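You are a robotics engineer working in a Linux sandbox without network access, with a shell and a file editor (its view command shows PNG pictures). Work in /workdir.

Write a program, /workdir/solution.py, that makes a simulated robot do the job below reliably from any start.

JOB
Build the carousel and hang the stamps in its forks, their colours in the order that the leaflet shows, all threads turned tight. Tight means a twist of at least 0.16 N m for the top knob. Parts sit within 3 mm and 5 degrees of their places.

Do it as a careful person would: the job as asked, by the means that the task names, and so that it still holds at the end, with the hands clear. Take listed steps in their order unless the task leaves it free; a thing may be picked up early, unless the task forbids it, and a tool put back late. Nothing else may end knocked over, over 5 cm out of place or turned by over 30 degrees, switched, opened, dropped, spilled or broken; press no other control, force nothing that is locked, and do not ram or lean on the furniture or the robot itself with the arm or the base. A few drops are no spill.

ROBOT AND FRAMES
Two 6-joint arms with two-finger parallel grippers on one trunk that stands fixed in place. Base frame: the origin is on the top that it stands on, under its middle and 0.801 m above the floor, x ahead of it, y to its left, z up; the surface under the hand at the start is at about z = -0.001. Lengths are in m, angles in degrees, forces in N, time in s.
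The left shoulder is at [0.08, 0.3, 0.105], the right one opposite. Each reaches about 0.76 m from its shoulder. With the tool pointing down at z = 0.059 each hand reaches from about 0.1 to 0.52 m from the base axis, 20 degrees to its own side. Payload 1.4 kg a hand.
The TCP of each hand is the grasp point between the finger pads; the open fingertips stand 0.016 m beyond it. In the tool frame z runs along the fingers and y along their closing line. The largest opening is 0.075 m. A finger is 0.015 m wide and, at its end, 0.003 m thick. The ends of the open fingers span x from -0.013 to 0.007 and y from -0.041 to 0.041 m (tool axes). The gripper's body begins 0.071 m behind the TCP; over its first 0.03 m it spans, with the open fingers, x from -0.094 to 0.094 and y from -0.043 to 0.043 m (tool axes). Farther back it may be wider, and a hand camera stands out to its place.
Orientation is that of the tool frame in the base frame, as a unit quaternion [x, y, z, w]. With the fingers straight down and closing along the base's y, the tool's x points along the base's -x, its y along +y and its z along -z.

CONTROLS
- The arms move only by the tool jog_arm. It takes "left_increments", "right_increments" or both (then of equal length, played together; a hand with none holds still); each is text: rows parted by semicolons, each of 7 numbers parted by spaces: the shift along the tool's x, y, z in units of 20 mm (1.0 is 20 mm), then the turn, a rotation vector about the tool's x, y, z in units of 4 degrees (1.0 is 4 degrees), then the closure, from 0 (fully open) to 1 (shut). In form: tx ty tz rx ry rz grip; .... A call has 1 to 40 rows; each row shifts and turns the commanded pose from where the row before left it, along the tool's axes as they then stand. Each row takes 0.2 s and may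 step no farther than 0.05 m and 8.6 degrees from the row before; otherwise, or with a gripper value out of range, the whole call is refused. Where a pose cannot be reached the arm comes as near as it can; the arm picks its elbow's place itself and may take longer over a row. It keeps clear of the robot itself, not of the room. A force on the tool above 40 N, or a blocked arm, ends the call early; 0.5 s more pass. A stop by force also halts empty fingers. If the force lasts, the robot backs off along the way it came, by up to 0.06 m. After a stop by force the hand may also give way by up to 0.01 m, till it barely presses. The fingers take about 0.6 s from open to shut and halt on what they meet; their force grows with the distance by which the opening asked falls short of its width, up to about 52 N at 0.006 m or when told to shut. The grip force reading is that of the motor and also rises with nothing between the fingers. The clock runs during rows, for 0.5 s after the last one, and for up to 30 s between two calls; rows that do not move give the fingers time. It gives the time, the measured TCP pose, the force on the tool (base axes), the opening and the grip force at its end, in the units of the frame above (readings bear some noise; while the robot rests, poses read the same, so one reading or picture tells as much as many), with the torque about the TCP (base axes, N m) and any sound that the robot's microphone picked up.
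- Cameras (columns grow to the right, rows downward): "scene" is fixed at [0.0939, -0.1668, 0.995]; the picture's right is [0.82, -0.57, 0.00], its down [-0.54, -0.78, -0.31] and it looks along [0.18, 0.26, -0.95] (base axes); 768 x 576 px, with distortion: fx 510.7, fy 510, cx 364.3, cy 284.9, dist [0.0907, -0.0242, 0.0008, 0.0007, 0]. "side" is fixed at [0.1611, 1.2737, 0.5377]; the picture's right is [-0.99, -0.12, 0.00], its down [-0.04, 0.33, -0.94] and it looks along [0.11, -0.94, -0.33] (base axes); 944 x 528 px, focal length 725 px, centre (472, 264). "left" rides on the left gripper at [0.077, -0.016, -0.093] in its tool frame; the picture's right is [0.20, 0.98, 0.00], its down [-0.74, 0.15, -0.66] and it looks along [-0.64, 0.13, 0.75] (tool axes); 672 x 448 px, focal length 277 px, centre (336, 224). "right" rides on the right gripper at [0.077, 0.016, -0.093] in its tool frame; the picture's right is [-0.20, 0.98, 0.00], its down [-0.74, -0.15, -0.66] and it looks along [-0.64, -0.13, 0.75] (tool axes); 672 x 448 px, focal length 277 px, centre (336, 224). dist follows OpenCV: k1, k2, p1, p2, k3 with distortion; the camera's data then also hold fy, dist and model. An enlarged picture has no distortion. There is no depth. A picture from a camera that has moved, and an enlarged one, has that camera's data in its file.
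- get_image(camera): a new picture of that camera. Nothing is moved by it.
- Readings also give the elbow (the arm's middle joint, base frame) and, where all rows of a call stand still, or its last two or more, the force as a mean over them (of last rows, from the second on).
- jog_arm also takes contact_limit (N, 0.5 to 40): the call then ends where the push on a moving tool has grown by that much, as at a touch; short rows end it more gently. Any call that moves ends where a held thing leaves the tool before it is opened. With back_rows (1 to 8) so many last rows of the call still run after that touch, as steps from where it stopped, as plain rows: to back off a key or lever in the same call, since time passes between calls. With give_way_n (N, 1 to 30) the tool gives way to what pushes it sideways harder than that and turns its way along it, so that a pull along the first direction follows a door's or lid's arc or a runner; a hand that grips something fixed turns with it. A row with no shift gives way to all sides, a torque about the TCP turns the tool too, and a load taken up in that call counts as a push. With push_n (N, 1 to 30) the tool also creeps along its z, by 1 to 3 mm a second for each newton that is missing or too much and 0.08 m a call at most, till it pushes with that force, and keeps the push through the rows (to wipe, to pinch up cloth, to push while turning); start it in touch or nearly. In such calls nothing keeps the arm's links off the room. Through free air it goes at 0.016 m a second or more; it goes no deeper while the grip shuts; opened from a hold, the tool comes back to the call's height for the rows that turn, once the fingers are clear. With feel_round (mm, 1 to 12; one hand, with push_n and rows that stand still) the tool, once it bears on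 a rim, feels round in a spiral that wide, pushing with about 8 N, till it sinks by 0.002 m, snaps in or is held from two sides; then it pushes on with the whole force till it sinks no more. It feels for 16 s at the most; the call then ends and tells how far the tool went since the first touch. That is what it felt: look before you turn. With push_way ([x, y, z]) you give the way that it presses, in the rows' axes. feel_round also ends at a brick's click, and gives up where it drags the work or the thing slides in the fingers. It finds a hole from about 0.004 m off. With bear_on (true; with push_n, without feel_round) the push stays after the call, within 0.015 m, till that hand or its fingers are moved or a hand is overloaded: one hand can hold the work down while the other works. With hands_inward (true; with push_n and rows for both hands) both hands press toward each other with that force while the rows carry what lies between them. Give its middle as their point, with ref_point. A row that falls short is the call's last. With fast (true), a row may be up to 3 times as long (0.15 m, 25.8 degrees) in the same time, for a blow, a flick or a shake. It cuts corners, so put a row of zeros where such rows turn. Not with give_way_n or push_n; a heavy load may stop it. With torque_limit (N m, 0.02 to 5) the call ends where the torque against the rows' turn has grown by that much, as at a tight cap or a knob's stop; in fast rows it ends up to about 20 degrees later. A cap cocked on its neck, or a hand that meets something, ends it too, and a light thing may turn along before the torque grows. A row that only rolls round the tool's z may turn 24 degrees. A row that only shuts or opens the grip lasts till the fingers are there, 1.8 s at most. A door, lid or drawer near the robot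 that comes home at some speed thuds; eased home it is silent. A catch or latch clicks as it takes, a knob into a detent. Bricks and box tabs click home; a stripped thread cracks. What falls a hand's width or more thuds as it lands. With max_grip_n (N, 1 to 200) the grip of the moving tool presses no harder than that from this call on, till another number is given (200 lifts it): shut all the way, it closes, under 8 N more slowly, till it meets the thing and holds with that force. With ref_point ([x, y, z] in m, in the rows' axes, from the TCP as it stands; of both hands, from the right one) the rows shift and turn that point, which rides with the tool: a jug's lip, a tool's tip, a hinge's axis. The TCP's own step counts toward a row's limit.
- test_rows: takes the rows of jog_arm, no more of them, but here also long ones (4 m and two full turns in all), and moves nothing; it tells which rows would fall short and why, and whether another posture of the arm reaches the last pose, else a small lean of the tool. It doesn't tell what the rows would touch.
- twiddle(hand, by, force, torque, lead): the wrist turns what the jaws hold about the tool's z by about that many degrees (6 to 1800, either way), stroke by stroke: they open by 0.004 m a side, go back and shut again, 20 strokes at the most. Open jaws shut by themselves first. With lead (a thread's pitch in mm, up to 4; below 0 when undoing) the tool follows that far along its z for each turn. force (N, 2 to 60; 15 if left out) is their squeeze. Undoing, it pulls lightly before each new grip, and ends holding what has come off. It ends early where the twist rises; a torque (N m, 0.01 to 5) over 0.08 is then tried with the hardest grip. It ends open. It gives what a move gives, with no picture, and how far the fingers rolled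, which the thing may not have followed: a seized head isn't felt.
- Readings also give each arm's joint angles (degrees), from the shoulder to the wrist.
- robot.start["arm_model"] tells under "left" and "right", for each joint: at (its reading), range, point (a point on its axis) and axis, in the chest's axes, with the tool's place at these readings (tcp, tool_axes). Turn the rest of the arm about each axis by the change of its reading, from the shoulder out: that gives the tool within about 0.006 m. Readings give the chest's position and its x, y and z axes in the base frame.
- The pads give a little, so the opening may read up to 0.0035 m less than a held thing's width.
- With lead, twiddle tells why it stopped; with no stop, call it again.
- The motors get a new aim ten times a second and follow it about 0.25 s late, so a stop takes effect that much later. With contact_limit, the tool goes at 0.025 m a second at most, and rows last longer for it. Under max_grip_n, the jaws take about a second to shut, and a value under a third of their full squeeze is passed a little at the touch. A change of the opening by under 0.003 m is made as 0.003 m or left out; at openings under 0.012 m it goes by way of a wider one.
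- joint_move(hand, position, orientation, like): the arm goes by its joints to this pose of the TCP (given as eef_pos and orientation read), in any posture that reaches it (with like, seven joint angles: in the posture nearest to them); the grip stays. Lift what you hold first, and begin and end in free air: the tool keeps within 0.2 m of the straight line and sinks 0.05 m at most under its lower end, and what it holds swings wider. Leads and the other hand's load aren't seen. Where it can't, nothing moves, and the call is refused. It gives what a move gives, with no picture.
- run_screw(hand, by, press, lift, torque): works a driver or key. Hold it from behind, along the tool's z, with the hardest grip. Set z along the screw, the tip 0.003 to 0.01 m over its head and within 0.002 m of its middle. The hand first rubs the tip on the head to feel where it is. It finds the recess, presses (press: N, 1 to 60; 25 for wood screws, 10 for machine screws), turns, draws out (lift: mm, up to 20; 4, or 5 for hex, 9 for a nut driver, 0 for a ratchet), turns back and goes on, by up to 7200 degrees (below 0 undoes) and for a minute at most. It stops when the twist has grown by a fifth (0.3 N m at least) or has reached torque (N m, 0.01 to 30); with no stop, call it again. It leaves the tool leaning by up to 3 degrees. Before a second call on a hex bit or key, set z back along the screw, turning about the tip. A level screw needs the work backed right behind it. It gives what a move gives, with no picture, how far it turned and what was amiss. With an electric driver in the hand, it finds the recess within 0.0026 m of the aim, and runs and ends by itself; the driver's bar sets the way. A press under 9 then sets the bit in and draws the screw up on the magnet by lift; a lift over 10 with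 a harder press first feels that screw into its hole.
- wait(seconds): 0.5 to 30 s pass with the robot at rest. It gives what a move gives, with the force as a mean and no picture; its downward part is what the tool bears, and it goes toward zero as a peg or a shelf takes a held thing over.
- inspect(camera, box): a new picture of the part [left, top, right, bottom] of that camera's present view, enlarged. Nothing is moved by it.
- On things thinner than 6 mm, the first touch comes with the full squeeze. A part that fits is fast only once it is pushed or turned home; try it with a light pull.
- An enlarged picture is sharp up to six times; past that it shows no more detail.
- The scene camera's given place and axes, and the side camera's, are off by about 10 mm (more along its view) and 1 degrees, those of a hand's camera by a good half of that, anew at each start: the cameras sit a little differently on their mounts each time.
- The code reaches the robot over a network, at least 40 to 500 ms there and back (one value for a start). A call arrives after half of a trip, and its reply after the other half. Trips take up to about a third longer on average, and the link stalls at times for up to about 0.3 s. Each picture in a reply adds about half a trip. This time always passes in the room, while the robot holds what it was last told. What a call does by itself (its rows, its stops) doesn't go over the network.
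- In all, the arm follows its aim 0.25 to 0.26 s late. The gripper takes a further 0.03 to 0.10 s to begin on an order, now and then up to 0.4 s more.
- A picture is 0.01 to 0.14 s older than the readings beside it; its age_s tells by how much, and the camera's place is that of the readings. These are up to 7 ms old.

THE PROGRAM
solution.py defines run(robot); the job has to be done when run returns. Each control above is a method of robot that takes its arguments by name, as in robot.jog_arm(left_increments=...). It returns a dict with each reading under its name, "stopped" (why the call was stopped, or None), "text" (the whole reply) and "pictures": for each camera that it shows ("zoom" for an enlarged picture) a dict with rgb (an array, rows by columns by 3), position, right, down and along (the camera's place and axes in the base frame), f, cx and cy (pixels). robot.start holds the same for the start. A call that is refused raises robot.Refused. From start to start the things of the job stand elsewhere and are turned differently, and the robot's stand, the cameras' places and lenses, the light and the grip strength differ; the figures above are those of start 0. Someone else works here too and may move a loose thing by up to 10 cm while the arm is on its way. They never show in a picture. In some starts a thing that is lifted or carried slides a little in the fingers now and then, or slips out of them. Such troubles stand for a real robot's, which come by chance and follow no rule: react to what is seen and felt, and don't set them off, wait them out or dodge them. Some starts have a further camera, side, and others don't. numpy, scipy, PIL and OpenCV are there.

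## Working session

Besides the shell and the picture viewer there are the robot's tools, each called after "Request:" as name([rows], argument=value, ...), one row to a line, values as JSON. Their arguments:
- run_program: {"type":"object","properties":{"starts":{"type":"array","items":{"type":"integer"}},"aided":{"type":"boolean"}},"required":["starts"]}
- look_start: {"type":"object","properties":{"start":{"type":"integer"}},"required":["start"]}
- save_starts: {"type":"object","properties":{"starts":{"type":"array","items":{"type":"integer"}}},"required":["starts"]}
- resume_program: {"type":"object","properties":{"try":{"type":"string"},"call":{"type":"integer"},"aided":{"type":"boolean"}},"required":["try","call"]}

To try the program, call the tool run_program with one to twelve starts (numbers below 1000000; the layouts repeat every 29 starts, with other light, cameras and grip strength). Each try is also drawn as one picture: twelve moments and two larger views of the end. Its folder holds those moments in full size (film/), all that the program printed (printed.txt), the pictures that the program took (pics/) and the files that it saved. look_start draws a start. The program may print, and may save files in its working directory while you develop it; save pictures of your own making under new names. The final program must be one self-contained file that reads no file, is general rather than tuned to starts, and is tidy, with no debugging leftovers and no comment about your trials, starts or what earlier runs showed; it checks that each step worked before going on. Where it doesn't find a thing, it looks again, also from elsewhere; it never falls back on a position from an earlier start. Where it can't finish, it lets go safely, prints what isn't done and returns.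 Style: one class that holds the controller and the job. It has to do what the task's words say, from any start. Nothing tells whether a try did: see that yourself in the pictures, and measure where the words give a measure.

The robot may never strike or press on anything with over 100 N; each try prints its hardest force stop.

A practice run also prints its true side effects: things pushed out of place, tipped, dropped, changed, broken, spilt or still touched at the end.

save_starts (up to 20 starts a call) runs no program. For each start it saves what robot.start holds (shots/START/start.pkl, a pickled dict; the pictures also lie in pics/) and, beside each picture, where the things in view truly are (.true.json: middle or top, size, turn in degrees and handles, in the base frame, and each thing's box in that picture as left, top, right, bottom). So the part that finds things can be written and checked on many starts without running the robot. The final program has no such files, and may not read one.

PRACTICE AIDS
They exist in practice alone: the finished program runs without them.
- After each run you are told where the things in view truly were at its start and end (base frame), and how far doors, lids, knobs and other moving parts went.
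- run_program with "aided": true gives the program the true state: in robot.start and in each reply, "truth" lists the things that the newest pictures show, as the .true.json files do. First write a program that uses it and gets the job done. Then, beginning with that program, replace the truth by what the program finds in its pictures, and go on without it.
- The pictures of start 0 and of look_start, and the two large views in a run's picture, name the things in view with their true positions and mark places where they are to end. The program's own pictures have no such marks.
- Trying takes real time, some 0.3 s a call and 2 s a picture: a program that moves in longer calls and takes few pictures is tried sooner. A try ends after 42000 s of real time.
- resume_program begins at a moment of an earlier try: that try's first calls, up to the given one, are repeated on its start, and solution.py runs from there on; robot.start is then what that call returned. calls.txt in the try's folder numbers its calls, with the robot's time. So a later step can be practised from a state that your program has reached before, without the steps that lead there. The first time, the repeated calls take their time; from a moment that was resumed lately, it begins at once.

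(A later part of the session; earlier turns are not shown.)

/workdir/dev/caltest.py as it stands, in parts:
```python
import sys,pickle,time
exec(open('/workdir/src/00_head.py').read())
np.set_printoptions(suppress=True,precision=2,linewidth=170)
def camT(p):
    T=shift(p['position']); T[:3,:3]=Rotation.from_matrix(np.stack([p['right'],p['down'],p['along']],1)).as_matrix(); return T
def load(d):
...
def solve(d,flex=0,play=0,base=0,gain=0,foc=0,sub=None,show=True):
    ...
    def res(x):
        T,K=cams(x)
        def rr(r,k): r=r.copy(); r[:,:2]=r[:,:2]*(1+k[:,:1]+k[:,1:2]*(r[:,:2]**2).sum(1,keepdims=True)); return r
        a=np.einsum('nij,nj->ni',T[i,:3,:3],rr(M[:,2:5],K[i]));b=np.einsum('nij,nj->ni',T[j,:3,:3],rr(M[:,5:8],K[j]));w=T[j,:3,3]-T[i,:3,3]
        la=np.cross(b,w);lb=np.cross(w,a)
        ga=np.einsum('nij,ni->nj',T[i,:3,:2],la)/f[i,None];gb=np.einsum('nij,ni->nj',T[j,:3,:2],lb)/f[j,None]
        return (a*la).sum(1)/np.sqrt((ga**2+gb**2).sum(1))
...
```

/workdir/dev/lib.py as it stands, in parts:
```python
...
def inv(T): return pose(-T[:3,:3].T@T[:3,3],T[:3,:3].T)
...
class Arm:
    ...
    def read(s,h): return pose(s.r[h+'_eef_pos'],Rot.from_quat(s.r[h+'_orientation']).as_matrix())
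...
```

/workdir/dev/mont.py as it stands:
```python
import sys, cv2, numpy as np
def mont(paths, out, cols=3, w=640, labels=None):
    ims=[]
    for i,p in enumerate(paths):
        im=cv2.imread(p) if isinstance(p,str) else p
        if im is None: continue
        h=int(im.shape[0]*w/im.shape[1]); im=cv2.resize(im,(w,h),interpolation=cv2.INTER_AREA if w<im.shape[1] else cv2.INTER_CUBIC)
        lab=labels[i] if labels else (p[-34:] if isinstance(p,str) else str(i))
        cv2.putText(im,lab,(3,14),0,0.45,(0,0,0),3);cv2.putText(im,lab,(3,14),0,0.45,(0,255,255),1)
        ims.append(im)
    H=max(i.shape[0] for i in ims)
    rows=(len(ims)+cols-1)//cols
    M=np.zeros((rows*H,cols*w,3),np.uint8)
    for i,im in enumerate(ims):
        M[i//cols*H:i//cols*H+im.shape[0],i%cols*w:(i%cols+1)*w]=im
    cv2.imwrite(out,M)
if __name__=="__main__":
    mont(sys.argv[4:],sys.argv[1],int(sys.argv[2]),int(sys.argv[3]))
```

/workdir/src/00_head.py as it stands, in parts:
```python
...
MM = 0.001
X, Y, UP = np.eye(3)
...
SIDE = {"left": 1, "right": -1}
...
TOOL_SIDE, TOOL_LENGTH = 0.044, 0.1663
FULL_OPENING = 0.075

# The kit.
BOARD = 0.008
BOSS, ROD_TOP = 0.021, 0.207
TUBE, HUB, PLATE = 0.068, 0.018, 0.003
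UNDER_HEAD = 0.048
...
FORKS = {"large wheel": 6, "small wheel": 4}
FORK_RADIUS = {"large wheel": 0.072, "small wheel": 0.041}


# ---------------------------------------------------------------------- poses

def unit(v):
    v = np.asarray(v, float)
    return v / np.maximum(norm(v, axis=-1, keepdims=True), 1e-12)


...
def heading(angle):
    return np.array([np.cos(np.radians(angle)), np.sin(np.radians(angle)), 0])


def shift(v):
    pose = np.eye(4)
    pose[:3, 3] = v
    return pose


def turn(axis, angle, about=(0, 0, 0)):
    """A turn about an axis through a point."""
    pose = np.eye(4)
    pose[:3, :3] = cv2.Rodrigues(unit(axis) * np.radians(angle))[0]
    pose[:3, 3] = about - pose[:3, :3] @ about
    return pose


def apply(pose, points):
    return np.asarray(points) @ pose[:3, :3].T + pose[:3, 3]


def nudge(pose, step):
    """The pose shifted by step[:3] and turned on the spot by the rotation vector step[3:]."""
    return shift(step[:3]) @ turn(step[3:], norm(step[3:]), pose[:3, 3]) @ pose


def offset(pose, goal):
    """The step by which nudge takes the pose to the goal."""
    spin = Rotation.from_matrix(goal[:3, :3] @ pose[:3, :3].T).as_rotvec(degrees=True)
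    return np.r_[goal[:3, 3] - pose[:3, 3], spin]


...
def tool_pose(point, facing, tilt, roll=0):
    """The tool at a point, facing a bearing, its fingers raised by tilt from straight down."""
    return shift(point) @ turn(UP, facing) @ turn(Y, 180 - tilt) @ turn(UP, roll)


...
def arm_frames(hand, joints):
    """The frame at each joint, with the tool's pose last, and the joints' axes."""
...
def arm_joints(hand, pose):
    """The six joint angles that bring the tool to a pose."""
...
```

View /workdir/dev/m1.png

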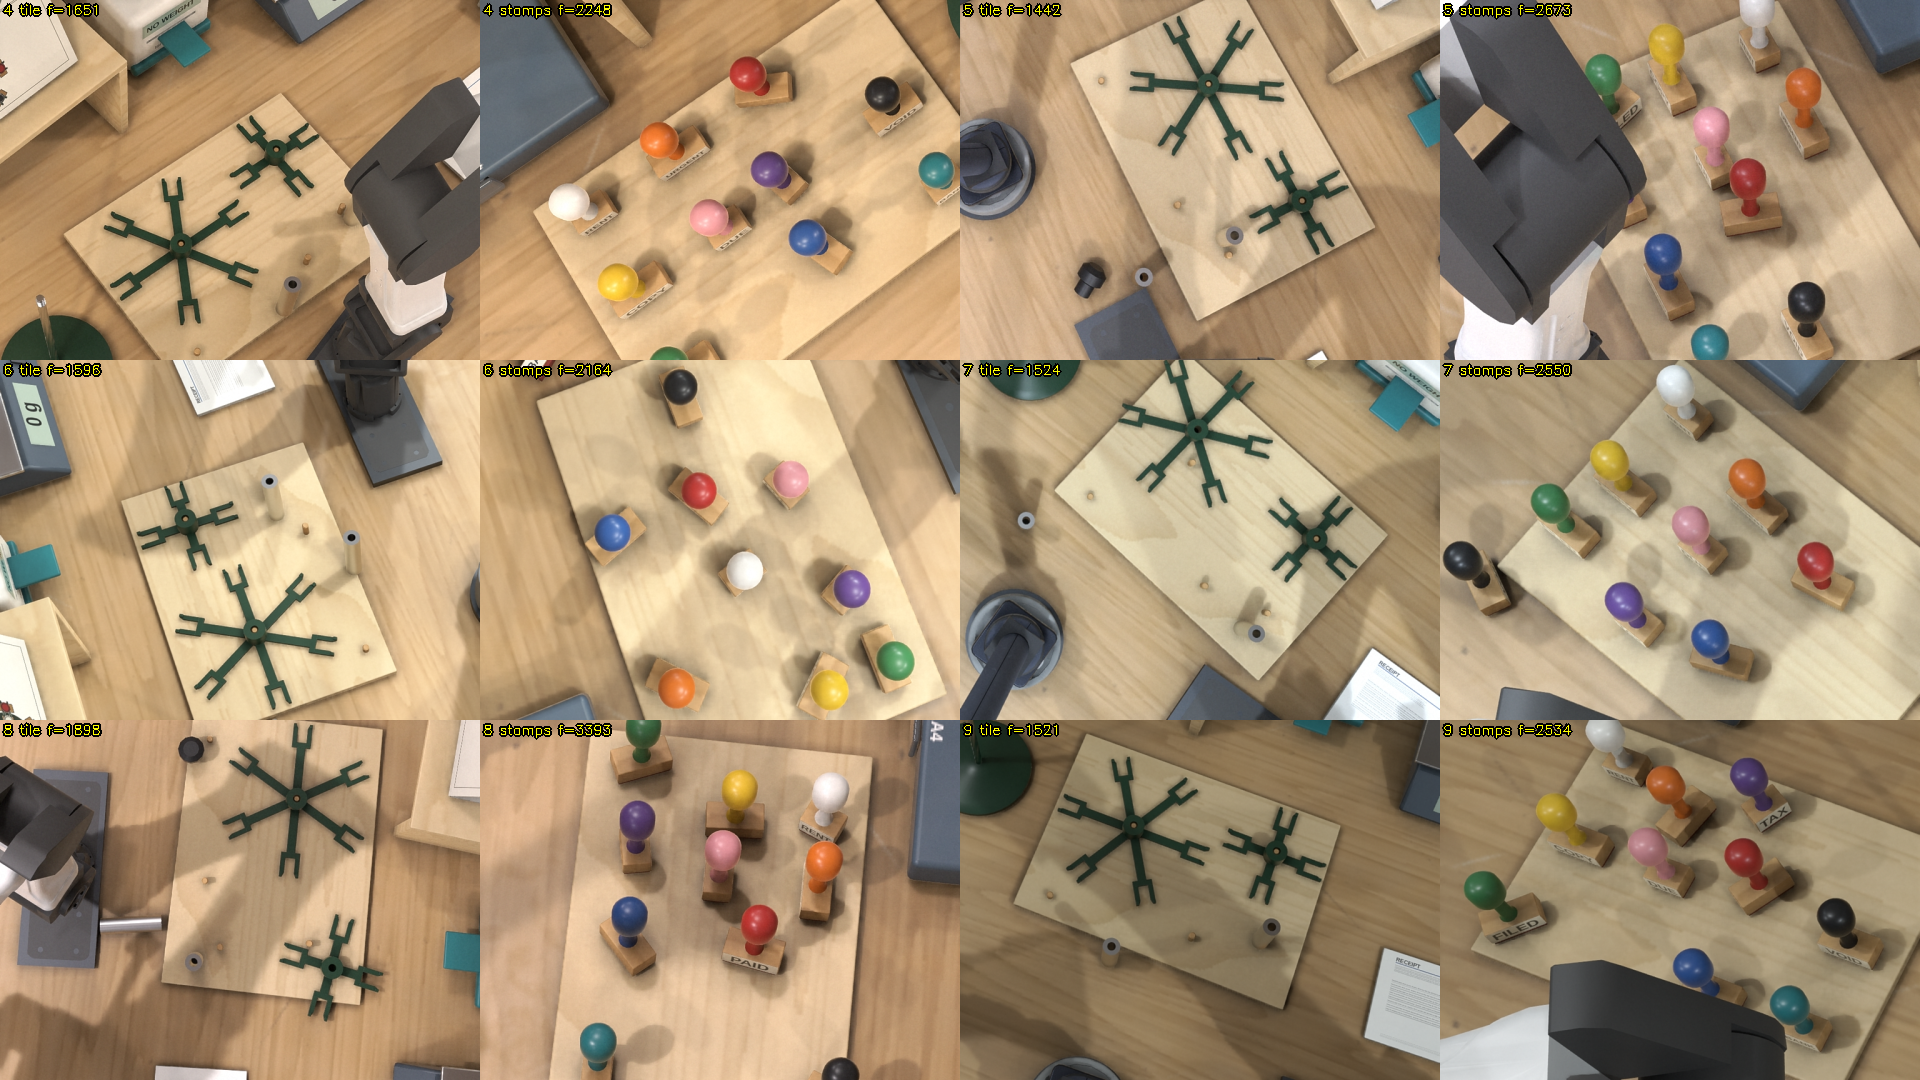

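```bash
cd /workdir && cat > src/10_shapes.py <<'E'


# --------------------------------------------------------------------- shapes

def lathe(*profile, sides=32):
    """The corners of a round solid, from pairs of radius and height."""
    ring = np.array([heading(angle) for angle in np.arange(sides) * 360 / sides])
    return np.vstack([radius * ring + height * UP for radius, height in profile])


def prism(corners, low, high):
    return np.array([(x, y, z) for x, y in corners for z in (low, high)], float)


def block(xs, ys, zs):
    return np.array(list(product(xs, ys, zs)), float)


def wheel_solids(name):
    yield lathe((12, 0), (12, 18)), "kit"
    yield lathe((4.3, 17), (4.3, 18.15)), None
    r = FORK_RADIUS[name] / MM
    fork = [block((9, r - 11), (-5, 5), (0, 3)), block((r - 12, r - 6), (-11, 11), (0, 3))]
    for mirror in ((1, 1, 1), (1, -1, 1)):
        tine = [(r - 7, 5.5), (r + 11, 5.5), (r + 16, 8), (r + 16, 11), (r - 7, 11)]
        fork += [prism(tine, 0, 3) * mirror, block((r + 12, r + 16), (8, 11), (2, 6)) * mirror]
    for index, corners in product(range(FORKS[name]), fork):
        yield apply(turn(UP, index * 360 / FORKS[name]), corners), "kit"


def solids_of(kind):
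    """The convex solids that make up a kind of thing, each with its paint."""
    if kind in FORKS:
        return list(wheel_solids(kind))
    if kind == "foot":
        return [(lathe((60, 0), (60, 5.5), (18, 15), sides=64), "kit"),
                (lathe((18, 14), (11, 21)), "kit"),
                (lathe((4, 20), (4, 205.2), (2.2, 207)), None)]
    if kind == "tube":
        return [(lathe((9, 0), (9, 68)), "steel"), (lathe((4.3, -0.15), (4.3, 68.15)), "bore")]
    if kind == "knob":
        return [(lathe((8.5, 0), (8.5, 15)), "black"),
                (lathe((9, 14), (14.8, 17), (14.8, 27.5), (9.5, 33)), "black")]
    if kind == "palm":
        return [(block((-92, 5), (-43, 43), (-92, -61)), None),
                (lathe((29, -200), (29, -90), sides=12) - 44 * X, None)]
    half = {"large stamp": 20, "small stamp": 14}[kind]
    return [(block((1 - half, half - 1), (-11, 11), (0, 4)), None),
            (block((-half, half), (-12, 12), (3, 17)), "beech"),
            (lathe((6.4, 16), (4.25, 21), sides=20), "own"),
            (lathe((4.25, 20), (4.25, 49), sides=20), "own"),
            (lathe((10.7, 48), (11.5, 52), (11.5, 61), (8.3, 66), (3.5, 68), sides=24), "own")]


def finger_solids(side):
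    """One finger, with its pad in the plane y = 0."""
    tip = [(-4.5, 0, 16), (6.5, 0, 16), (-4.5, 2.3, 16), (6.5, 2.3, 16)]
    knuckle = [(-33, 0.7, -12), (6.3, 0.7, -12), (-33, 7, -12), (6.3, 7.5, -12)]
    root = [(-93, 1.5, -40), (-93, 1.5, -61), (6, 1.8, -61), (6, 24, -52), (6, 24, -61),
            (-93, 24, -61), (-93, 12, -40)]
    middle = [(-46, 1, -24), (6.2, 1, -24), (-46, 11, -24), (6.2, 12, -24)]
    return [(np.array(corners) * (1, side, 1), None)
            for corners in (tip + knuckle, knuckle + middle, middle + root)]


def hull_edges(hull):
    """Short pieces of a solid's edges: middle, run and the normals of the two faces."""
    pieces = []
    for face, corner in product(range(len(hull.simplices)), range(3)):
        other = hull.neighbors[face, corner]
        normals = hull.equations[[face, other], :3]
        if other > face and normals[0] @ normals[1] < 0.99999:
            start, end = hull.points[np.delete(hull.simplices[face], corner)]
            count = int(np.ceil(norm(end - start) / (1.5 * MM)))
            run = (end - start) / count
            pieces += [(start + run * (k + 0.5), run, *normals) for k in range(count)]
    return np.array(pieces)


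def hull_skin(hull):
    """Points spread over a solid's faces, with their normals."""
    faces = hull.points[hull.simplices]
    areas = norm(np.cross(faces[:, 1] - faces[:, 0], faces[:, 2] - faces[:, 0]), axis=1) / 2
    chosen = spread_over(areas, int(areas.sum() / (2 * MM) ** 2) + 1)
    mix = np.random.default_rng(0).dirichlet((1, 1, 1), len(chosen))
    return np.stack([(faces[chosen] * mix[:, :, None]).sum(1), hull.equations[chosen, :3]], 1)


def spread_over(weights, count):
    """So many indices, each as often as its weight asks."""
    total = np.cumsum(weights)
    return np.searchsorted(total, (np.arange(count) + 0.5) * total[-1] / count)


def thinned(points, spacing):
    return points[np.unique(np.round(points / spacing), axis=0, return_index=True)[1]]


@lru_cache(maxsize=None)
def shape_of(kind):
    """The solids, edges, painted skin and point cloud of a kind of thing or of a finger."""
    drawn = finger_solids(kind) if kind in (1, -1) else solids_of(kind)
    hulls = [ConvexHull(corners * MM) for corners, _ in drawn]
    solids = [Record(planes=np.unique(hull.equations.round(6), axis=0), middle=hull.points.mean(0),
                     size=norm(hull.points - hull.points.mean(0), axis=1).max()) for hull in hulls]

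    def exposed(samples, own):
        for solid in solids:
            if solid is not own:
                depth = (samples[:, 0] @ solid.planes[:, :3].T + solid.planes[:, 3]).max(1)
                samples = samples[depth > 0.1 * MM]
        return samples

    edges = np.vstack([exposed(hull_edges(hull), own) for hull, own in zip(hulls, solids)])
    skins = [exposed(hull_skin(hull), own) for hull, own in zip(hulls, solids)]
    skin = np.vstack(skins)
    paints = np.repeat([paint or "" for _, paint in drawn], [len(part) for part in skins])
    cloud = thinned(np.vstack([edges[:, 0], skin[:, 0]]), 3 * MM)
    middle = (cloud.min(0) + cloud.max(0)) / 2
    return Record(solids=solids, edges=edges, skin=skin, paints=paints, cloud=cloud, middle=middle,
                  size=norm(cloud - middle, axis=1).max(),
                  sharp=(edges[:, 2] * edges[:, 3]).sum(1) < 0.5)


def gripper_bodies(tool, opening):
    """The palm and the fingers, as pairs of kind and pose."""
    return [("palm", tool)] + [(side, tool @ shift(side * opening / 2 * Y)) for side in (1, -1)]


def hidden(points, eye, kind, pose, margin):
    """Which of the points a body, grown by the margin, hides from the eye."""
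    points, eye = apply(inv(pose), points), apply(inv(pose), eye)
    rays, covered = unit(points - eye), np.zeros(len(points), bool)
    for solid in shape_of(kind).solids:
        way = solid.middle - eye
        near = ~covered & (way @ way - (rays @ way) ** 2 < (solid.size + abs(margin)) ** 2)
        if near.any():
            here = points[near] @ solid.planes[:, :3].T + solid.planes[:, 3] - margin
            there = solid.planes[:, :3] @ eye + solid.planes[:, 3] - margin
            crossing = here / (here - there + 1e-15)
            covered[near] = (np.where(here > there, crossing, 0).max(1)
                             < np.where(here < there, crossing, 1).min(1))
    return covered
E
cat > src/20_vision.py <<'E'


# ------------------------------------------------------------------- pictures

def picture_pose(picture):
    pose = shift(picture["position"])
    axes = np.column_stack([picture["right"], picture["down"], picture["along"]])
    pose[:3, :3] = Rotation.from_matrix(axes).as_matrix()
    return pose


def view_of(picture, pose):
    """A picture together with the camera's pose that is believed to be true."""
    return Record(rgb=picture["rgb"], f=picture["f"], pose=pose, eye=pose[:3, 3],
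                  centre=np.array([picture["cx"], picture["cy"]]),
                  size=np.array(picture["rgb"].shape[1::-1]))


def project(view, points):
    local = (points - view.eye) @ view.pose[:3, :3]
    return view.centre + view.f * local[..., :2] / np.maximum(local[..., 2:], 1e-4)


def rays_of(view, pixels):
    flat = (np.asarray(pixels) - view.centre) / view.f
    return unit(np.concatenate([flat, np.ones_like(flat[..., :1])], -1)) @ view.pose[:3, :3].T


def on_level(view, pixels, height):
    """Where the pixels' rays meet a level plane."""
    rays = rays_of(view, pixels)
    return view.eye + rays * (height - view.eye[2]) / np.minimum(rays[..., 2:], -1e-3)


def in_frame(view, pixels, border=3):
    return ((pixels > border) & (pixels < view.size - border)).all(-1)


def sample(image, pixels):
    """The image's values at a grid of pixel places."""
    return cv2.remap(image, (pixels - 0.5).astype(np.float32), None, cv2.INTER_LINEAR)


def edge_contrast(tensor, angle):
    """The contrast of edges whose normal lies within some 20 degrees of the angle (radians)."""
    along = tensor[0] * np.float32(np.cos(2 * angle)) + tensor[1] * np.float32(np.sin(2 * angle))
    return np.sqrt(np.maximum(along - 0.7 * tensor[2], 0) / 0.3)


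def edge_weight(contrast):
    return contrast ** 2 / (contrast ** 2 + FAINT_EDGE ** 2)


def find_edges(view, distance):
    """Add to the view its colour gradients, and coarse maps of the edges of each direction."""
    logs = cv2.GaussianBlur(np.log(view.rgb.astype(np.float32) + 25), (0, 0), 0.9)
    gx, gy = (cv2.Scharr(logs, -1, *order, scale=1 / 32) for order in ((1, 0), (0, 1)))
    tensor = [term @ np.ones(3, np.float32)
              for term in (gx * gx - gy * gy, 2 * gx * gy, gx * gx + gy * gy)]
    cell = int(np.clip(round(0.6 * MM * view.f / distance), 2, 6))
    kernel = np.ones((2 * cell - 1,) * 2, np.uint8)
    maps = [cv2.dilate(edge_contrast(tensor, angle), kernel)[::cell, ::cell]
            for angle in np.arange(DIRECTIONS) * np.pi / DIRECTIONS]
    view.coarse = np.array([np.pad(cv2.GaussianBlur(edge_weight(part), (0, 0), 1), 1)
                            for part in maps])
    view.tensor, view.cell = np.dstack(tensor), cell
    return view


def outline(view, kind, pose, screens=(), count=240, above=-1):
    """Evenly spaced points of a body's visible edges, with their pixels and normals there."""
    shape, eye = shape_of(kind), apply(inv(pose), view.eye)
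    sight = eye - shape.edges[:, 0]
    facing = np.einsum("nij,nj->ni", shape.edges[:, 2:], sight) > 0
    drawn = (facing[:, 0] != facing[:, 1]) | (facing[:, 0] & shape.sharp)
    edges = shape.edges[drawn & (shape.edges[:, 0, 2] > above)]
    points = apply(pose, edges[:, 0])
    pixels = project(view, points)
    runs = project(view, apply(pose, edges[:, 0] + edges[:, 1])) - pixels
    seen = np.flatnonzero(in_frame(view, pixels))
    if len(seen):
        seen = seen[spread_over(norm(runs[seen], axis=1), count)]
    for body, margin in [((kind, pose), -0.12 * MM)] + [(body, 0.8 * MM) for body in screens]:
        seen = seen[~hidden(points[seen], view.eye, *body, margin)]
    return points[seen], pixels[seen], unit(runs[seen, ::-1] * (1, -1))


def best_shift(view, pixels, normals, reach):
    """The shift, of reach pixels at most, that lays an outline best on the edges, and its score."""
    steps = np.arange(-int(reach / view.cell), int(reach / view.cell) + 1)
    way = np.round(np.arctan2(normals[:, 1], normals[:, 0]) * DIRECTIONS / np.pi).astype(int)
    cells = np.round((pixels - 0.5) / view.cell).astype(int) + 1
    rows = np.clip(cells[:, 1, None] + steps, 0, view.coarse.shape[1] - 1)
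    columns = np.clip(cells[:, 0, None] + steps, 0, view.coarse.shape[2] - 1)
    scores = view.coarse[way[:, None, None] % DIRECTIONS, rows[:, :, None], columns[:, None]].mean(0)
    scores *= 1 - 0.1 * (steps[:, None] ** 2 + steps ** 2) / (steps[-1] + 1) ** 2
    row, column = np.unravel_index(scores.argmax(), scores.shape)
    return view.cell * steps[[column, row]], scores.max()


def nearest_edges(view, pixels, normals, tolerance):
    """How far along each normal the likeliest edge lies, and how clear it is."""
    steps = np.arange(-int(2.5 * tolerance) - 2, int(2.5 * tolerance) + 3)
    tensor = sample(view.tensor, pixels[:, None] + normals[:, None] * steps[:, None])
    contrast = edge_contrast(np.moveaxis(tensor, 2, 0), np.arctan2(normals[:, 1:], normals[:, :1]))
    before, here, after = contrast[:, :-2], contrast[:, 1:-1], contrast[:, 2:]
    peaks = here * ((here > before) & (here >= after))
    merit = edge_weight(peaks) * peaks ** 0.3 * np.exp(-0.5 * (steps[1:-1] / tolerance) ** 2)
    best = np.arange(len(pixels)), merit.argmax(1)
    fraction = (after - before)[best] / (2 * (2 * here - before - after)[best] + 1e-9)
    return steps[1:-1][best[1]] + np.clip(fraction, -0.5, 0.5), edge_weight(peaks[best])


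def rough_match(view, kind, pose, screens, reach, above=-1):
    """The pose shifted across the line of sight onto the picture's edges, after its score."""
    points, pixels, normals = outline(view, kind, pose, screens, 130, above)
    if len(points) < 12:
        return 0, pose
    metres = (points.mean(0) - view.eye) @ view.pose[:3, 2] / view.f
    moved, score = best_shift(view, pixels, normals, reach / metres)
    return score, shift(view.pose[:3, :2] @ moved * metres) @ pose


def fine_match(view, kind, pose, screens, doubt, pivot, above=-1):
    """Fit a body's pose to the edges.

    The pose may change by about the six values of doubt, turning about the body's point pivot.
    The result holds the pose, the share of the outline that was found, and the weight (inverse
    covariance) of what the picture tells about the pose at the pivot.
    """
    first = frame = pose @ shift(pivot)
    prior = np.diag(1 / np.square(doubt))
    for width in (1.5, 1.2, 0.8, 0.6, 0.4, 0.3, 0.3):
        points, pixels, normals = outline(view, kind, pose, screens, 300, above)
        if len(points) < 25:
            return Record(pose=pose, score=0, weight=np.zeros((6, 6)))
        local = (points - view.eye) @ view.pose[:3, :3]
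        scale = view.f / local[:, 2].mean()
        tolerance = max(width * MM * scale, 3 * width)
        gaps, clear = nearest_edges(view, pixels, normals, tolerance)
        pull = np.c_[normals, -(normals * local[:, :2]).sum(1) / local[:, 2]]
        pull = (pull * view.f / local[:, 2:]) @ view.pose[:3, :3].T
        slopes = np.c_[pull, np.radians(np.cross(points - frame[:3, 3], pull))]
        trust = clear / (1 + (gaps / tolerance) ** 2) ** 2
        weight = slopes.T @ (slopes * trust[:, None]) * 60 / len(points) / tolerance ** 2
        wish = slopes.T @ (trust * gaps) * 60 / len(points) / tolerance ** 2
        frame = nudge(frame, np.linalg.solve(weight + prior, wish + prior @ offset(frame, first)))
        pose = frame @ shift(-pivot)
    score = np.mean(clear * np.exp(-0.5 * (gaps / tolerance) ** 2))
    return Record(pose=pose, score=score, weight=weight)
E
python3 - <<'E'
s=open('/workdir/src/00_head.py').read()
s=s.replace('''FORK_RADIUS = {"large wheel": 0.072, "small wheel": 0.041}
''','''FORK_RADIUS = {"large wheel": 0.072, "small wheel": 0.041}

# The pictures.
FAINT_EDGE = 0.025
DIRECTIONS = 12
''')
open('/workdir/src/00_head.py','w').write(s)
E
cat > dev/off.py <<'E'
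import sys,pickle,time,glob,os
os.environ['OPENBLAS_NUM_THREADS']='1'
sys.path.insert(0,'/workdir/dev')
for _f in sorted(glob.glob('/workdir/src/*.py')): pass
exec(compile(''.join(open(_f).read() for _f in sorted(glob.glob('/workdir/src/*.py'))),'src','exec'))
from mont import mont
np.set_printoptions(suppress=True,precision=2,linewidth=170)
def draw(view,kind,pose,screens=(),im=None,col=(0,255,0),above=-1,count=400):
    if im is None: im=(255*(view.rgb[...,::-1]/255.)**0.75).astype('u1').copy()
    p,px,n=outline(view,kind,pose,screens,count,above)
    for u in px: cv2.circle(im,tuple(np.round((u-0.5)*16).astype(int)),10,col,-1,cv2.LINE_AA,4)
    return im
def crop(im,px,pad=20,asp=1.0):
    lo=px.min(0)-pad;hi=px.max(0)+pad;c=(lo+hi)/2;h=max((hi-lo)[1],(hi-lo)[0]/asp)
    return cv2.getRectSubPix(im,(int(h*asp),int(h)),(float(c[0]),float(c[1])))
def readpose(r,h):
    T=shift(r[h+'_eef_pos']);T[:3,:3]=Rotation.from_quat(r[h+'_orientation']).as_matrix(); return T
E
cat > /tmp/a.py <<'E'
exec(open('/workdir/dev/off.py').read())
t=time.time()
for k in ('foot','tube','knob','large wheel','small wheel','large stamp','small stamp','palm',1,-1):
    s=shape_of(k);print(k,len(s.edges),len(s.skin),len(s.cloud),round(time.time()-t,2))
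I=[]
for st in (4,5,6,9):
  L=pickle.load(open(f'runs/005_start{st}/log.pkl','rb'))
  for l in (L[0],L[3],L[5]):
    h=l['cam'];v=find_edges(view_of(l['pic'],inv(readpose(l['r'],h))@picture_pose(l['pic'])),0.12)
    im=None
    for k,P in gripper_bodies(np.eye(4),l['r'][h+'_width'])[1:]:
        t=time.time()
        sc,Q=rough_match(v,k,P,(),0.016,-0.03);m=fine_match(v,k,Q,(),[.005]*3+[.01]*3,np.array([0,0,.01]),-0.03)
        print(st,h,k,round(sc,2),round(m.score,2),offset(P,m.pose)[:3]*1000,round(time.time()-t,3))
        im=draw(v,k,m.pose,im=im)
    I.append(im)
mont(I,'dev/m1.png',3,640)
E
python3 /tmp/a.py
```

```text
foot 7072 7442 3364 0.07
tube 1664 1088 500 0.09
knob 1184 832 420 0.11
large wheel 2551 4103 1951 0.18
small wheel 1568 2148 1018 0.22
large stamp 1394 1656 752 0.24
small stamp 1346 1418 649 0.26
palm 1584 11850 5163 0.28
1 811 3416 1449 0.29
-1 811 3416 1449 0.3
4 left 1 0.72 0.64 [ 1.67 -0.61  3.84] 0.011
4 left -1 0.77 0.6 [2.58 1.37 3.38] 0.011
4 right 1 0.71 0.61 [ 0.77 -0.45 -0.72] 0.011
4 right -1 0.73 0.6 [-0.62  0.14  0.72] 0.01
4 right 1 0.79 0.53 [-2.2   0.45  3.51] 0.01
4 right -1 0.82 0.57 [-3.15 -1.84  3.4 ] 0.009
5 left 1 0.8 0.82 [ 2.8   2.09 -1.15] 0.011
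5 left -1 0.82 0.67 [ 2.52  0.4  -0.04] 0.012
5 right 1 0.8 0.74 [-2.92 -4.13 -3.5 ] 0.011
5 right -1 0.71 0.81 [-2.63 -3.84 -4.35] 0.01
5 right 1 0.81 0.65 [-5.61 -4.25 -0.96] 0.011
5 right -1 0.75 0.6 [-5.93 -7.26 -0.82] 0.012
6 left 1 0.46 0.5 [ 0.1   8.1  -1.34] 0.012
6 left -1 0.69 0.68 [ 1.93  6.17 -6.08] 0.015
6 right 1 0.76 0.57 [ 3.57 -6.38  4.53] 0.012
6 right -1 0.7 0.73 [ 2.3  -2.95  4.61] 0.011
6 right 1 0.77 0.49 [ 4.35 -6.19  4.51] 0.01
6 right -1 0.78 0.63 [ 0.76 -4.42  7.18] 0.009
9 left 1 0.83 0.79 [-2.97 -1.19 -4.13] 0.011
9 left -1 0.59 0.66 [-2.38 -3.66 -4.33] 0.011
9 right 1 0.76 0.63 [-3.07 -6.55 -0.98] 0.014
9 right -1 0.76 0.68 [-4.26 -2.69 -0.17] 0.012
9 right 1 0.79 0.57 [-4.27 -6.05  0.49] 0.009
9 right -1 0.8 0.53 [-5.13 -3.52  1.2 ] 0.008
```

View /workdir/dev/m1.png

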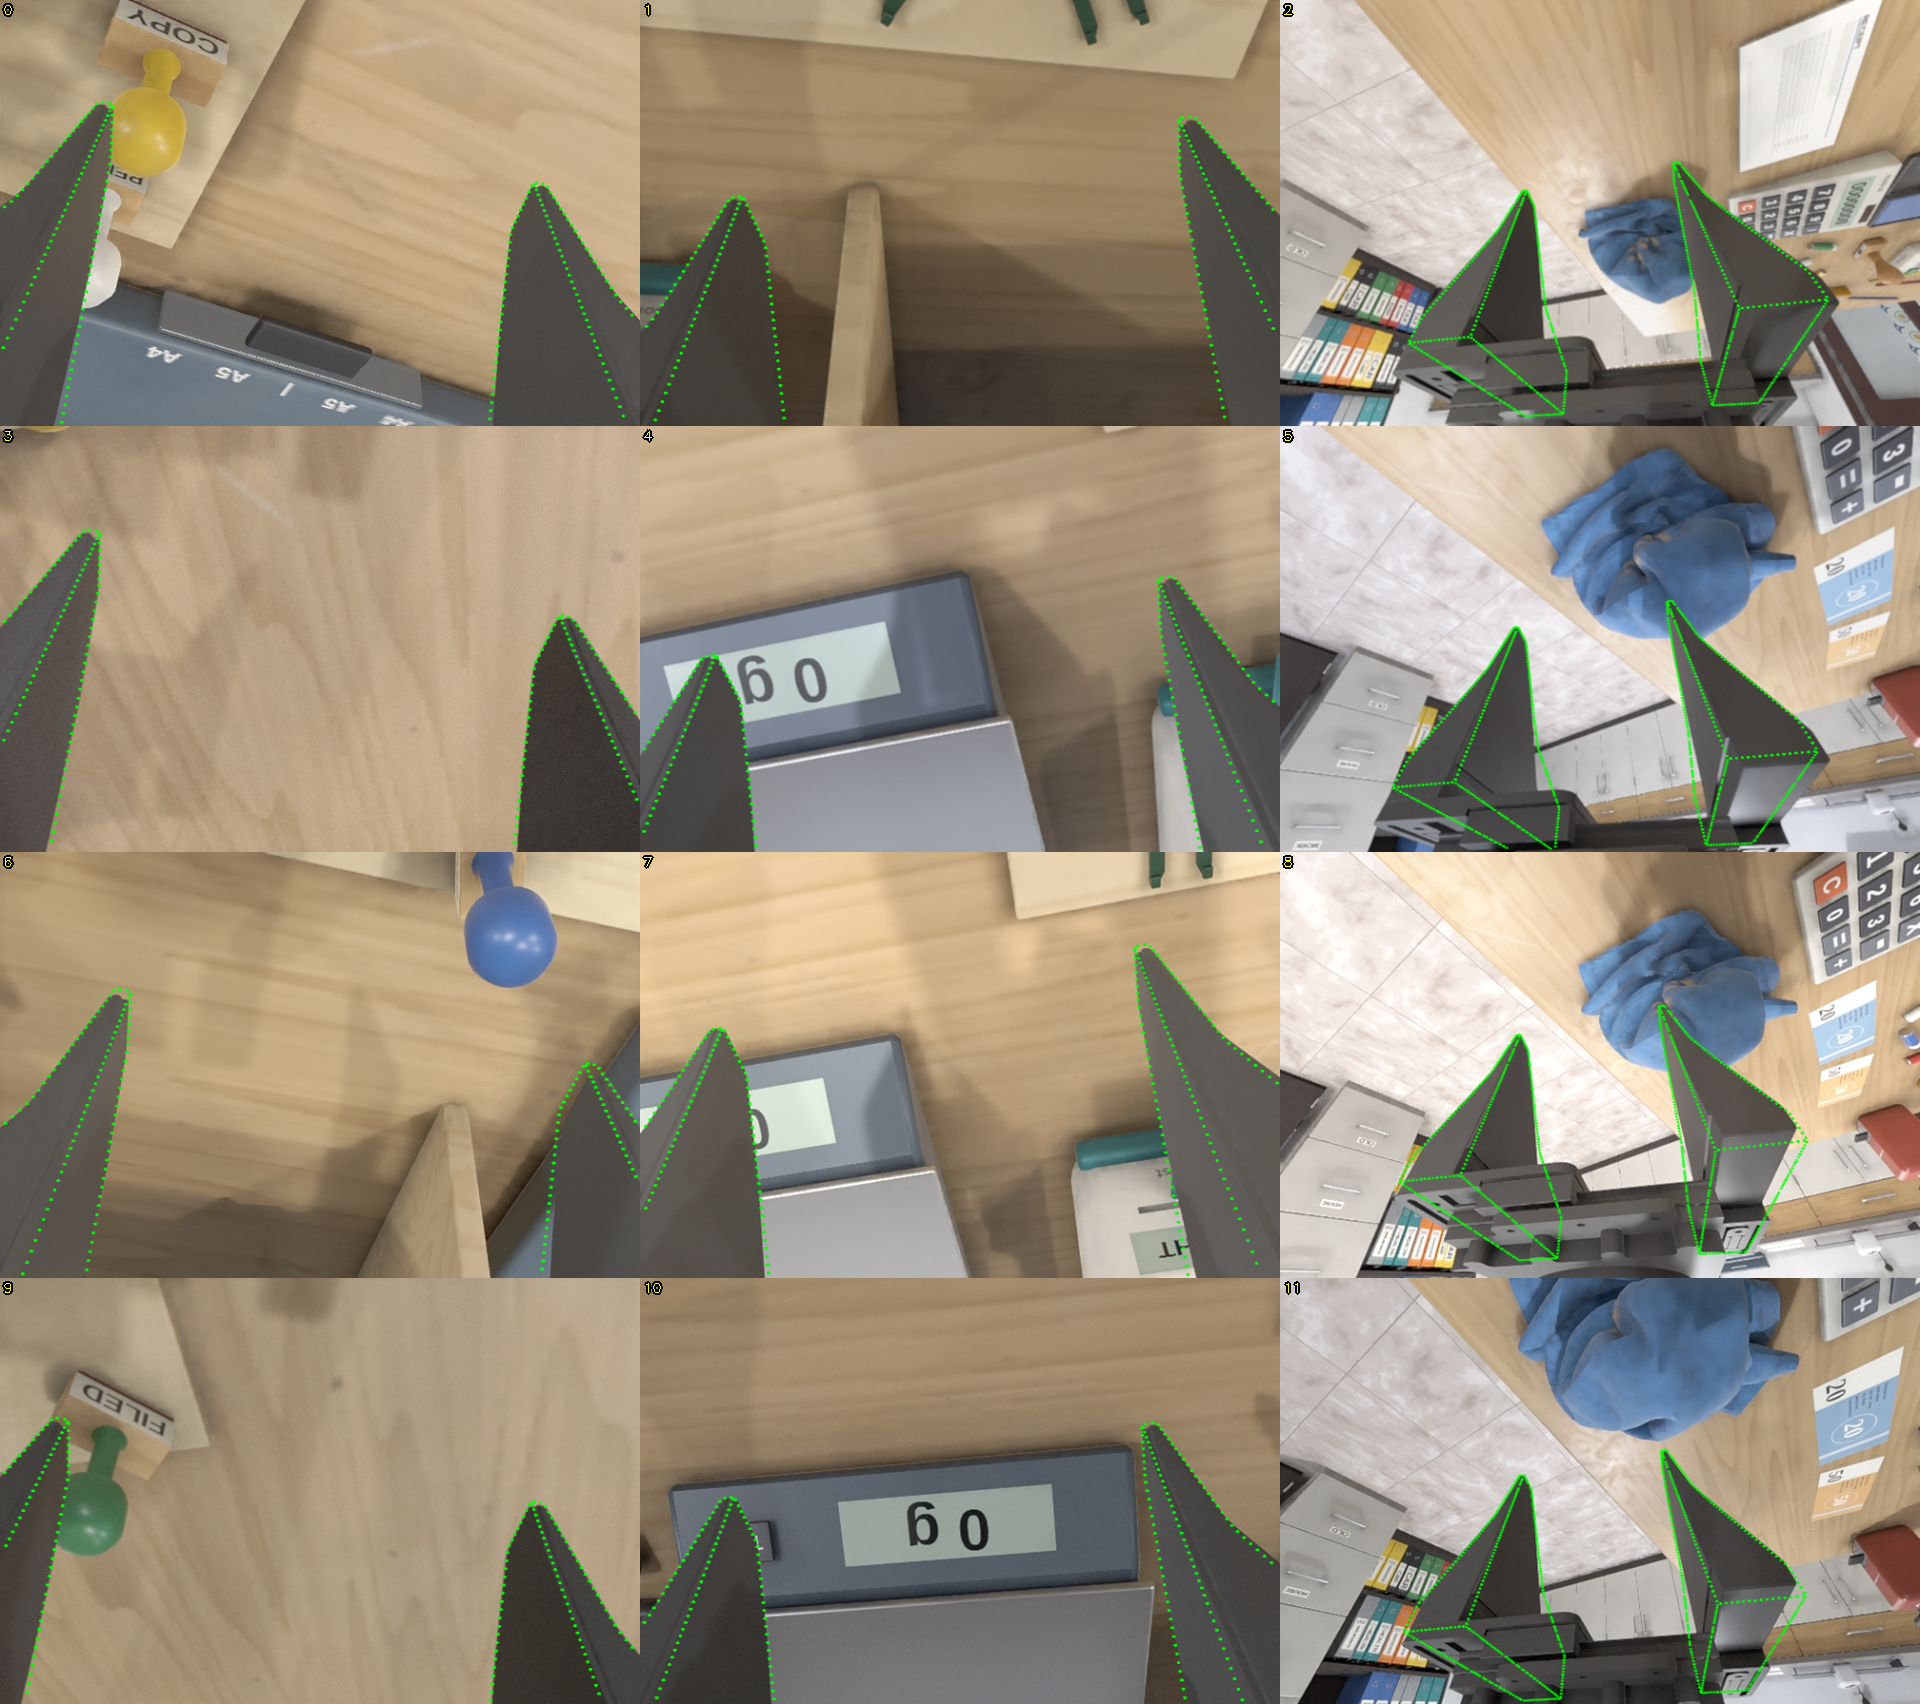

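```bash
cd /workdir && python3 - <<'E'
s=open('/workdir/src/10_shapes.py').read()
s=s.replace('''    if kind == "palm":''','''    if kind in (1, -1):
        return finger_solids(kind, 0)
    if kind == "open jaws":
        return finger_solids(1, 37.5) + finger_solids(-1, 37.5)
    if kind == "palm":''')
s=s.replace('''def finger_solids(side):
    """One finger, with its pad in the plane y = 0."""''','''def finger_solids(side, gap):
    """One finger in the tool's frame, its pad so far from the middle."""''')
s=s.replace("[(np.array(corners) * (1, side, 1), None)","[((corners + gap * Y) * (1, side, 1), None)")
s=s.replace("drawn = finger_solids(kind) if kind in (1, -1) else solids_of(kind)","drawn = solids_of(kind)")
s=s.replace('"""The convex solids that make up a kind of thing, each with its paint."""','"""The convex solids of a kind of body, each with its paint. Kinds 1 and -1 are the fingers."""')
s=s.replace("of a kind of thing or of a finger","of a kind of body")
open('/workdir/src/10_shapes.py','w').write(s)
E
cat > src/25_calib.py <<'E'


# ---------------------------------------------------------------- calibration

def features(view):
    """The rays, in the camera's frame, and the descriptors of a view's keypoints."""
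    sift = cv2.SIFT_create(1200, contrastThreshold=0.012, enable_precise_upscale=True)
    keys, described = sift.detectAndCompute(cv2.cvtColor(view.rgb, cv2.COLOR_RGB2GRAY), None)
    if len(keys) < 2:
        return np.tile(UP, (2, 1)), np.zeros((2, 128), np.float32)
    rays = rays_of(view, np.array([key.pt for key in keys]) + 0.5) @ view.pose[:3, :3]
    return rays, np.sqrt(described / described.sum(1, keepdims=True))


def tie_points(views):
    """Keypoints that two views share, as rows of both views' numbers and both rays."""
    found, rows = [features(view) for view in views], []
    for i, j in combinations(range(len(views)), 2):
        if norm(views[i].eye - views[j].eye) < 0.03:
            continue
        likeness = found[i][1] @ found[j][1].T
        best = np.arange(len(likeness)), likeness.argmax(1)
        first, likeness[best] = likeness[best], -1
        pairs = np.c_[found[i][0], found[j][0][best[1]]]
        on_gripper = norm(pairs[:, :3] - pairs[:, 3:], axis=1) < 0.015
        pairs = pairs[(1 - first < 0.6 * (1 - likeness.max(1))) & ~on_gripper]
        if len(pairs) < 12:
            continue
        _, agree = cv2.findEssentialMat(pairs[:, :2] / pairs[:, 2:3], pairs[:, 3:5] / pairs[:, 5:],
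                                        np.eye(3), cv2.USAC_FAST, 0.99, 0.003, 300)
        if agree is not None and agree.sum() >= 12:
            kept = np.random.default_rng(0).permutation(pairs[agree.ravel() > 0])[:60]
            rows += [(i, j, *pair) for pair in kept]
    return np.array(rows).reshape(-1, 8)


def camera_model(view, errors):
    """A camera's true pose for the given errors, and how it changes with them.

    A fixed camera has the six errors of its mount. A hand's camera also has those
    of the six joints, and the joints' play in this view.
    """
    if view.camera not in SIDE:
        return nudge(view.told, errors), np.eye(6)
    frames, axes = arm_frames(view.camera, view.joints + errors[6:12] + errors[12:])
    pose = frames[-1] @ nudge(view.mount, errors[:6])
    by_joint = np.c_[np.radians(np.cross(axes, pose[:3, 3] - frames[:6, :3, 3])), axes].T
    return pose, np.c_[np.kron(np.eye(2), frames[-1, :3, :3]), by_joint, by_joint]


def adjust(views, tips):
    """Find the errors of the mounts and joints that make the views agree.

    tips holds, for each hand, where its camera sees the point between the fingertips.
    The views are set right. The result is each camera's errors and the points that were seen.
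    """
    ties = tie_points(views)
    i, j = ties[:, :2].astype(int).T
    block_of = {"scene": np.arange(6), "left": np.arange(6, 18), "right": np.arange(18, 30)}
    doubt = np.r_[SCENE_DOUBT, HAND_DOUBT, HAND_DOUBT, np.tile(JOINT_PLAY, len(views))]
    focal = np.array([min(view.f, 800) for view in views])
    errors = np.zeros(len(doubt))
    for tolerance in (30, 20, 10, 5, 2.5, 1.5, 1, 0.7, 0.5, 0.4, 0.4, 0.4):
        poses, slopes = np.zeros((len(views), 4, 4)), np.zeros((len(views), 6, len(errors)))
        for k, view in enumerate(views):
            own = np.r_[block_of[view.camera], 30 + 6 * k + np.arange(6 * (view.camera in SIDE))]
            poses[k], slopes[k][:, own] = camera_model(view, errors[own])
            view.pose, view.eye = poses[k], poses[k, :3, 3]
        a = np.einsum("nij,nj->ni", poses[i, :3, :3], ties[:, 2:5])
        b = np.einsum("nij,nj->ni", poses[j, :3, :3], ties[:, 5:])
        base = poses[j, :3, 3] - poses[i, :3, 3]
        across_a, across_b, across = np.cross(b, base), np.cross(base, a), np.cross(a, b)
        scale = tolerance * np.hypot(norm(across_a, axis=1) / focal[i],
                                     norm(across_b, axis=1) / focal[j])
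        misses = (across * base).sum(1) / scale
        sideways = across - unit(base) * (across * unit(base)).sum(1, keepdims=True)
        by_pose = np.zeros((len(ties), len(views), 6))
        by_pose[np.arange(len(ties)), i] = np.c_[-sideways, np.radians(np.cross(a, across_a))]
        by_pose[np.arange(len(ties)), j] = np.c_[sideways, np.radians(np.cross(b, across_b))]
        trust = 1 / (1 + misses ** 2)
        rows = [by_pose.reshape(len(ties), 6 * len(views)) @ slopes.reshape(-1, len(errors))
                * (trust / scale)[:, None], np.diag(1 / doubt)]
        wants = [-misses * trust, -errors / doubt]
        for hand, (mount, seen) in tips.items():
            mount = nudge(mount, errors[block_of[hand][:6]])
            row = np.zeros((3, len(errors)))
            lever = np.radians(np.cross(np.eye(3), mount[:3, :3] @ seen))
            row[:, block_of[hand][:6]] = np.c_[np.eye(3), lever.T]
            rows.append(row / (0.3 * MM))
            wants.append((FINGERTIPS - apply(mount, seen)) / (0.3 * MM))
        rows, wants = np.vstack(rows), np.concatenate(wants)
        errors = errors + np.linalg.solve(rows.T @ rows, rows.T @ wants)
    depth = -(across_a * across).sum(1) / (across ** 2).sum(1)
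    sure = (np.abs(misses) < 1.5) & (norm(across, axis=1) > 0.3) & (depth > 0)
    points = (poses[i, :3, 3] + a * depth[:, None])[sure]
    return {camera: errors[own] for camera, own in block_of.items()}, points
E
python3 - <<'E'
s=open('/workdir/src/00_head.py').read()
s=s.replace('''FULL_OPENING = 0.075
''','''FULL_OPENING = 0.075
FINGERTIPS = np.array([0.002, 0, 0.012])
SCENE_DOUBT = [0.012] * 3 + [1] * 3
HAND_DOUBT = [0.006] * 3 + [0.6] * 3 + [1, 1, 1, 3, 3, 3]
JOINT_PLAY = [0.1, 0.1, 0.1, 0.2, 0.2, 0.4]
''')
open('/workdir/src/00_head.py','w').write(s)
E
cat > /tmp/a.py <<'E'
exec(open('/workdir/dev/off.py').read())
for st in (0,1,12):
    L=pickle.load(open(f'runs/004_start{st}/log.pkl','rb'))
    L=[l for l in L if l['cam'] in SIDE and l['box'] is None or (l['cam']=='scene' and l['box'] is not None)]
    mount={h:[inv(readpose(l['r'],h))@picture_pose(l['pic']) for l in L if l['cam']==h][0] for h in SIDE}
    def mk(l):
        v=view_of(l['pic'],picture_pose(l['pic']));v.told=v.pose;v.camera=h=l['cam']
        if h in SIDE: v.mount=mount[h];v.joints=arm_joints(h,v.told@inv(v.mount))
        return v
    tips={}
    for h in SIDE:
        S=[]
        for l in [l for l in L if l['cam']==h][:8]:
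            v=find_edges(view_of(l['pic'],mount[h]),0.12)
            ms=[fine_match(v,'open jaws',rough_match(v,'open jaws',shift(mount[h][:3,2]*d),(),0.016,-0.012)[1],(),[.005]*3+[.5]*3,FINGERTIPS,-0.012) for d in (-.007,0,.007)]
            m=max(ms,key=lambda m:m.score);S.append(apply(inv(mount[h])@m.pose,FINGERTIPS))
        tips[h]=(mount[h],np.median(S,0));print(h,(np.median(S,0)-apply(inv(mount[h]),FINGERTIPS))*1000,np.std(S,0)*1000)
    V=[mk(l) for l in L]
    t=time.time();TP=tie_points(V);print(len(V),len(TP),time.time()-t)
    tp0=tie_points
    def solve(idx,tips):
        global tie_points
        m=np.full(len(L),-1);m[idx]=np.arange(len(idx));T=TP.copy();T[:,:2]=m[T[:,:2].astype(int)];T=T[(T[:,:2]>=0).all(1)]
        tie_points=lambda v:T
        W=[mk(L[i]) for i in idx];r=adjust(W,tips);tie_points=tp0;return r+(W,)
    for tp in ({},tips):
        t=time.time();E,P,W=solve(list(range(len(L))),tp)
        for k,e in E.items(): print('  ',k,e[:3]*1000,e[3:], (apply(nudge(mount[k],e[:6]),tips[k][1])-FINGERTIPS)*1000 if k in SIDE else '')
    print(time.time()-t,len(P),np.histogram(P[:,2]*1000,np.arange(-14,14,1.))[0])
    pickle.dump(([w.pose for w in W],E,P),open(f'runs/004_start{st}/cal.pkl','wb'))
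    rng=np.random.default_rng(0)
    for n in (6,10,14):
        out=[]
        for rep in range(6):
            idx=sorted([i for i,l in enumerate(L) if l['cam']=='scene']+[i for h in SIDE for i in rng.permutation([i for i,l in enumerate(L) if l['cam']==h])[:n]])
            E2,_,_=solve(idx,tips)
            for h in SIDE:
                for T in (tool_pose([.33,.08,.2],-40*SIDE[h],45),tool_pose([.33,.3*SIDE[h],.05],0,20)):
                    q=arm_joints(h,T);d=offset(arm_frames(h,q+E[h][6:])[0][-1],arm_frames(h,q+E2[h][6:])[0][-1]);out.append([norm(d[:3])*1000,norm(d[3:])])
        print('  n',n,np.mean(out,0),np.max(out,0))
E
python3 /tmp/a.py
```

```text
left [ 2.15  6.15 -0.68] [0.06 0.13 0.24]
right [-0.31 -2.63  4.04] [0.04 0.12 0.18]
72 17962 37.63720893859863
   scene [21.8  -2.32 14.25] [0.31 0.7  1.54] 
   left [ 4.47 -3.43  2.65] [-0.25 -0.25 -0.03 -1.68  0.51  0.6   3.05  1.29  2.18] [ 0.36  0.02 -2.34]
   right [ 1.55  0.09 -7.06] [-0.3  -0.12 -0.05  2.03  0.54 -0.21 -1.32  0.37 -1.26] [ 0.71  0.29 -2.35]
   scene [22.4  -2.26 12.84] [0.31 0.72 1.56] 
   left [ 4.51 -3.34  4.45] [-0.25 -0.3   0.08 -1.7   0.52  0.47  3.24  1.29  2.29] [ 0.29 -0.03 -0.6 ]
   right [ 1.48 -0.47 -5.26] [-0.29 -0.16 -0.33  2.04  0.53 -0.31 -1.14  0.36 -1.  ] [ 0.47  0.1  -0.61]
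2.49393367767334 5241 [  0   0   0   0   0   1   1   1   3   2   5  10  17  13  12  11  33  68 101  94  65  33  14  10  10   9  20]
  n 6 [5.83 0.81] [9.96 2.11]
  n 10 [2.48 0.34] [6.8  0.69]
  n 14 [1.49 0.21] [3.16 0.48]
left [  7.14   4.72 -12.25] [0.76 0.77 3.31]
right [ 2.48  2.02 -9.44] [0.04 0.06 0.07]
72 13579 34.70643091201782
   scene [ 5.14  3.68 17.86] [ 0.48  1.15 -0.67] 
   left [-7.52 -5.95  7.88] [ 0.1   0.92  0.17 -0.31  0.47  0.3   0.88 -0.11 -0.54] [-0.22 -0.24 -3.31]
   right [-4.   -2.7   7.03] [ 0.12  0.17  0.12 -0.54  0.39  0.35  0.54 -2.09  1.82] [ 0.38  0.31 -1.24]
   scene [ 5.97  3.82 16.58] [ 0.47  1.18 -0.69] 
   left [-7.15 -5.59 10.64] [ 0.11  0.91  0.27 -0.3   0.49 -0.08  1.29 -0.13 -0.47] [ 0.09 -0.03 -0.56]
   right [-4.09 -3.22  8.01] [ 0.14  0.16 -0.14 -0.57  0.38  0.35  0.6  -2.1   2.05] [ 0.23  0.09 -0.27]
2.0390255451202393 3796 [ 0  1  0  0  2  4  6 17 29 13  4 13 17 44 27 11 30 34 64 99 64 43 28 16 14  7  4]
  n 6 [2.45 0.43] [4.79 1.01]
  n 10 [1.5  0.34] [5.25 0.74]
  n 14 [1.58 0.27] [2.82 0.48]
left [-3.08 -5.59 -4.48] [0.11 0.11 0.2 ]
right [-4.61  0.03  1.24] [0.06 0.16 0.27]
72 9474 31.22019100189209
   scene [ 4.66 13.37  9.12] [-0.87  0.92  1.28] 
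   left [-5.69  5.84 -2.93] [ 0.61  0.23  0.04 -0.64  0.69 -0.72  1.31 -0.87 -3.69] [ 1.12  0.19 -2.24]
   right [-0.43  4.84 -3.63] [ 0.09  0.25 -0.04  0.32  0.32 -0.65 -0.01 -0.1   1.5 ] [ 0.13  0.05 -2.42]
   scene [ 6.77 13.62  7.37] [-0.88  1.02  1.31] 
   left [-6.16  5.68 -1.16] [ 0.66  0.13 -0.03 -0.67  0.71 -0.77  1.54 -0.82 -3.8 ] [ 0.47  0.02 -0.59]
   right [-0.31  4.68 -1.54] [ 0.09  0.25 -0.15  0.3   0.35 -0.81  0.16 -0.12  1.58] [ 0.21  0.04 -0.32]
1.4126863479614258 1550 [ 2  5  3  5 20 23 20 23 16  9 10  5 17 25 45 48 57 22 18  4  1  1  2  0  4  0  0]
  n 6 [4.57 0.54] [6.98 0.95]
  n 10 [2.13 0.33] [4.1  0.61]
  n 14 [1.6  0.27] [2.42 0.46]
```

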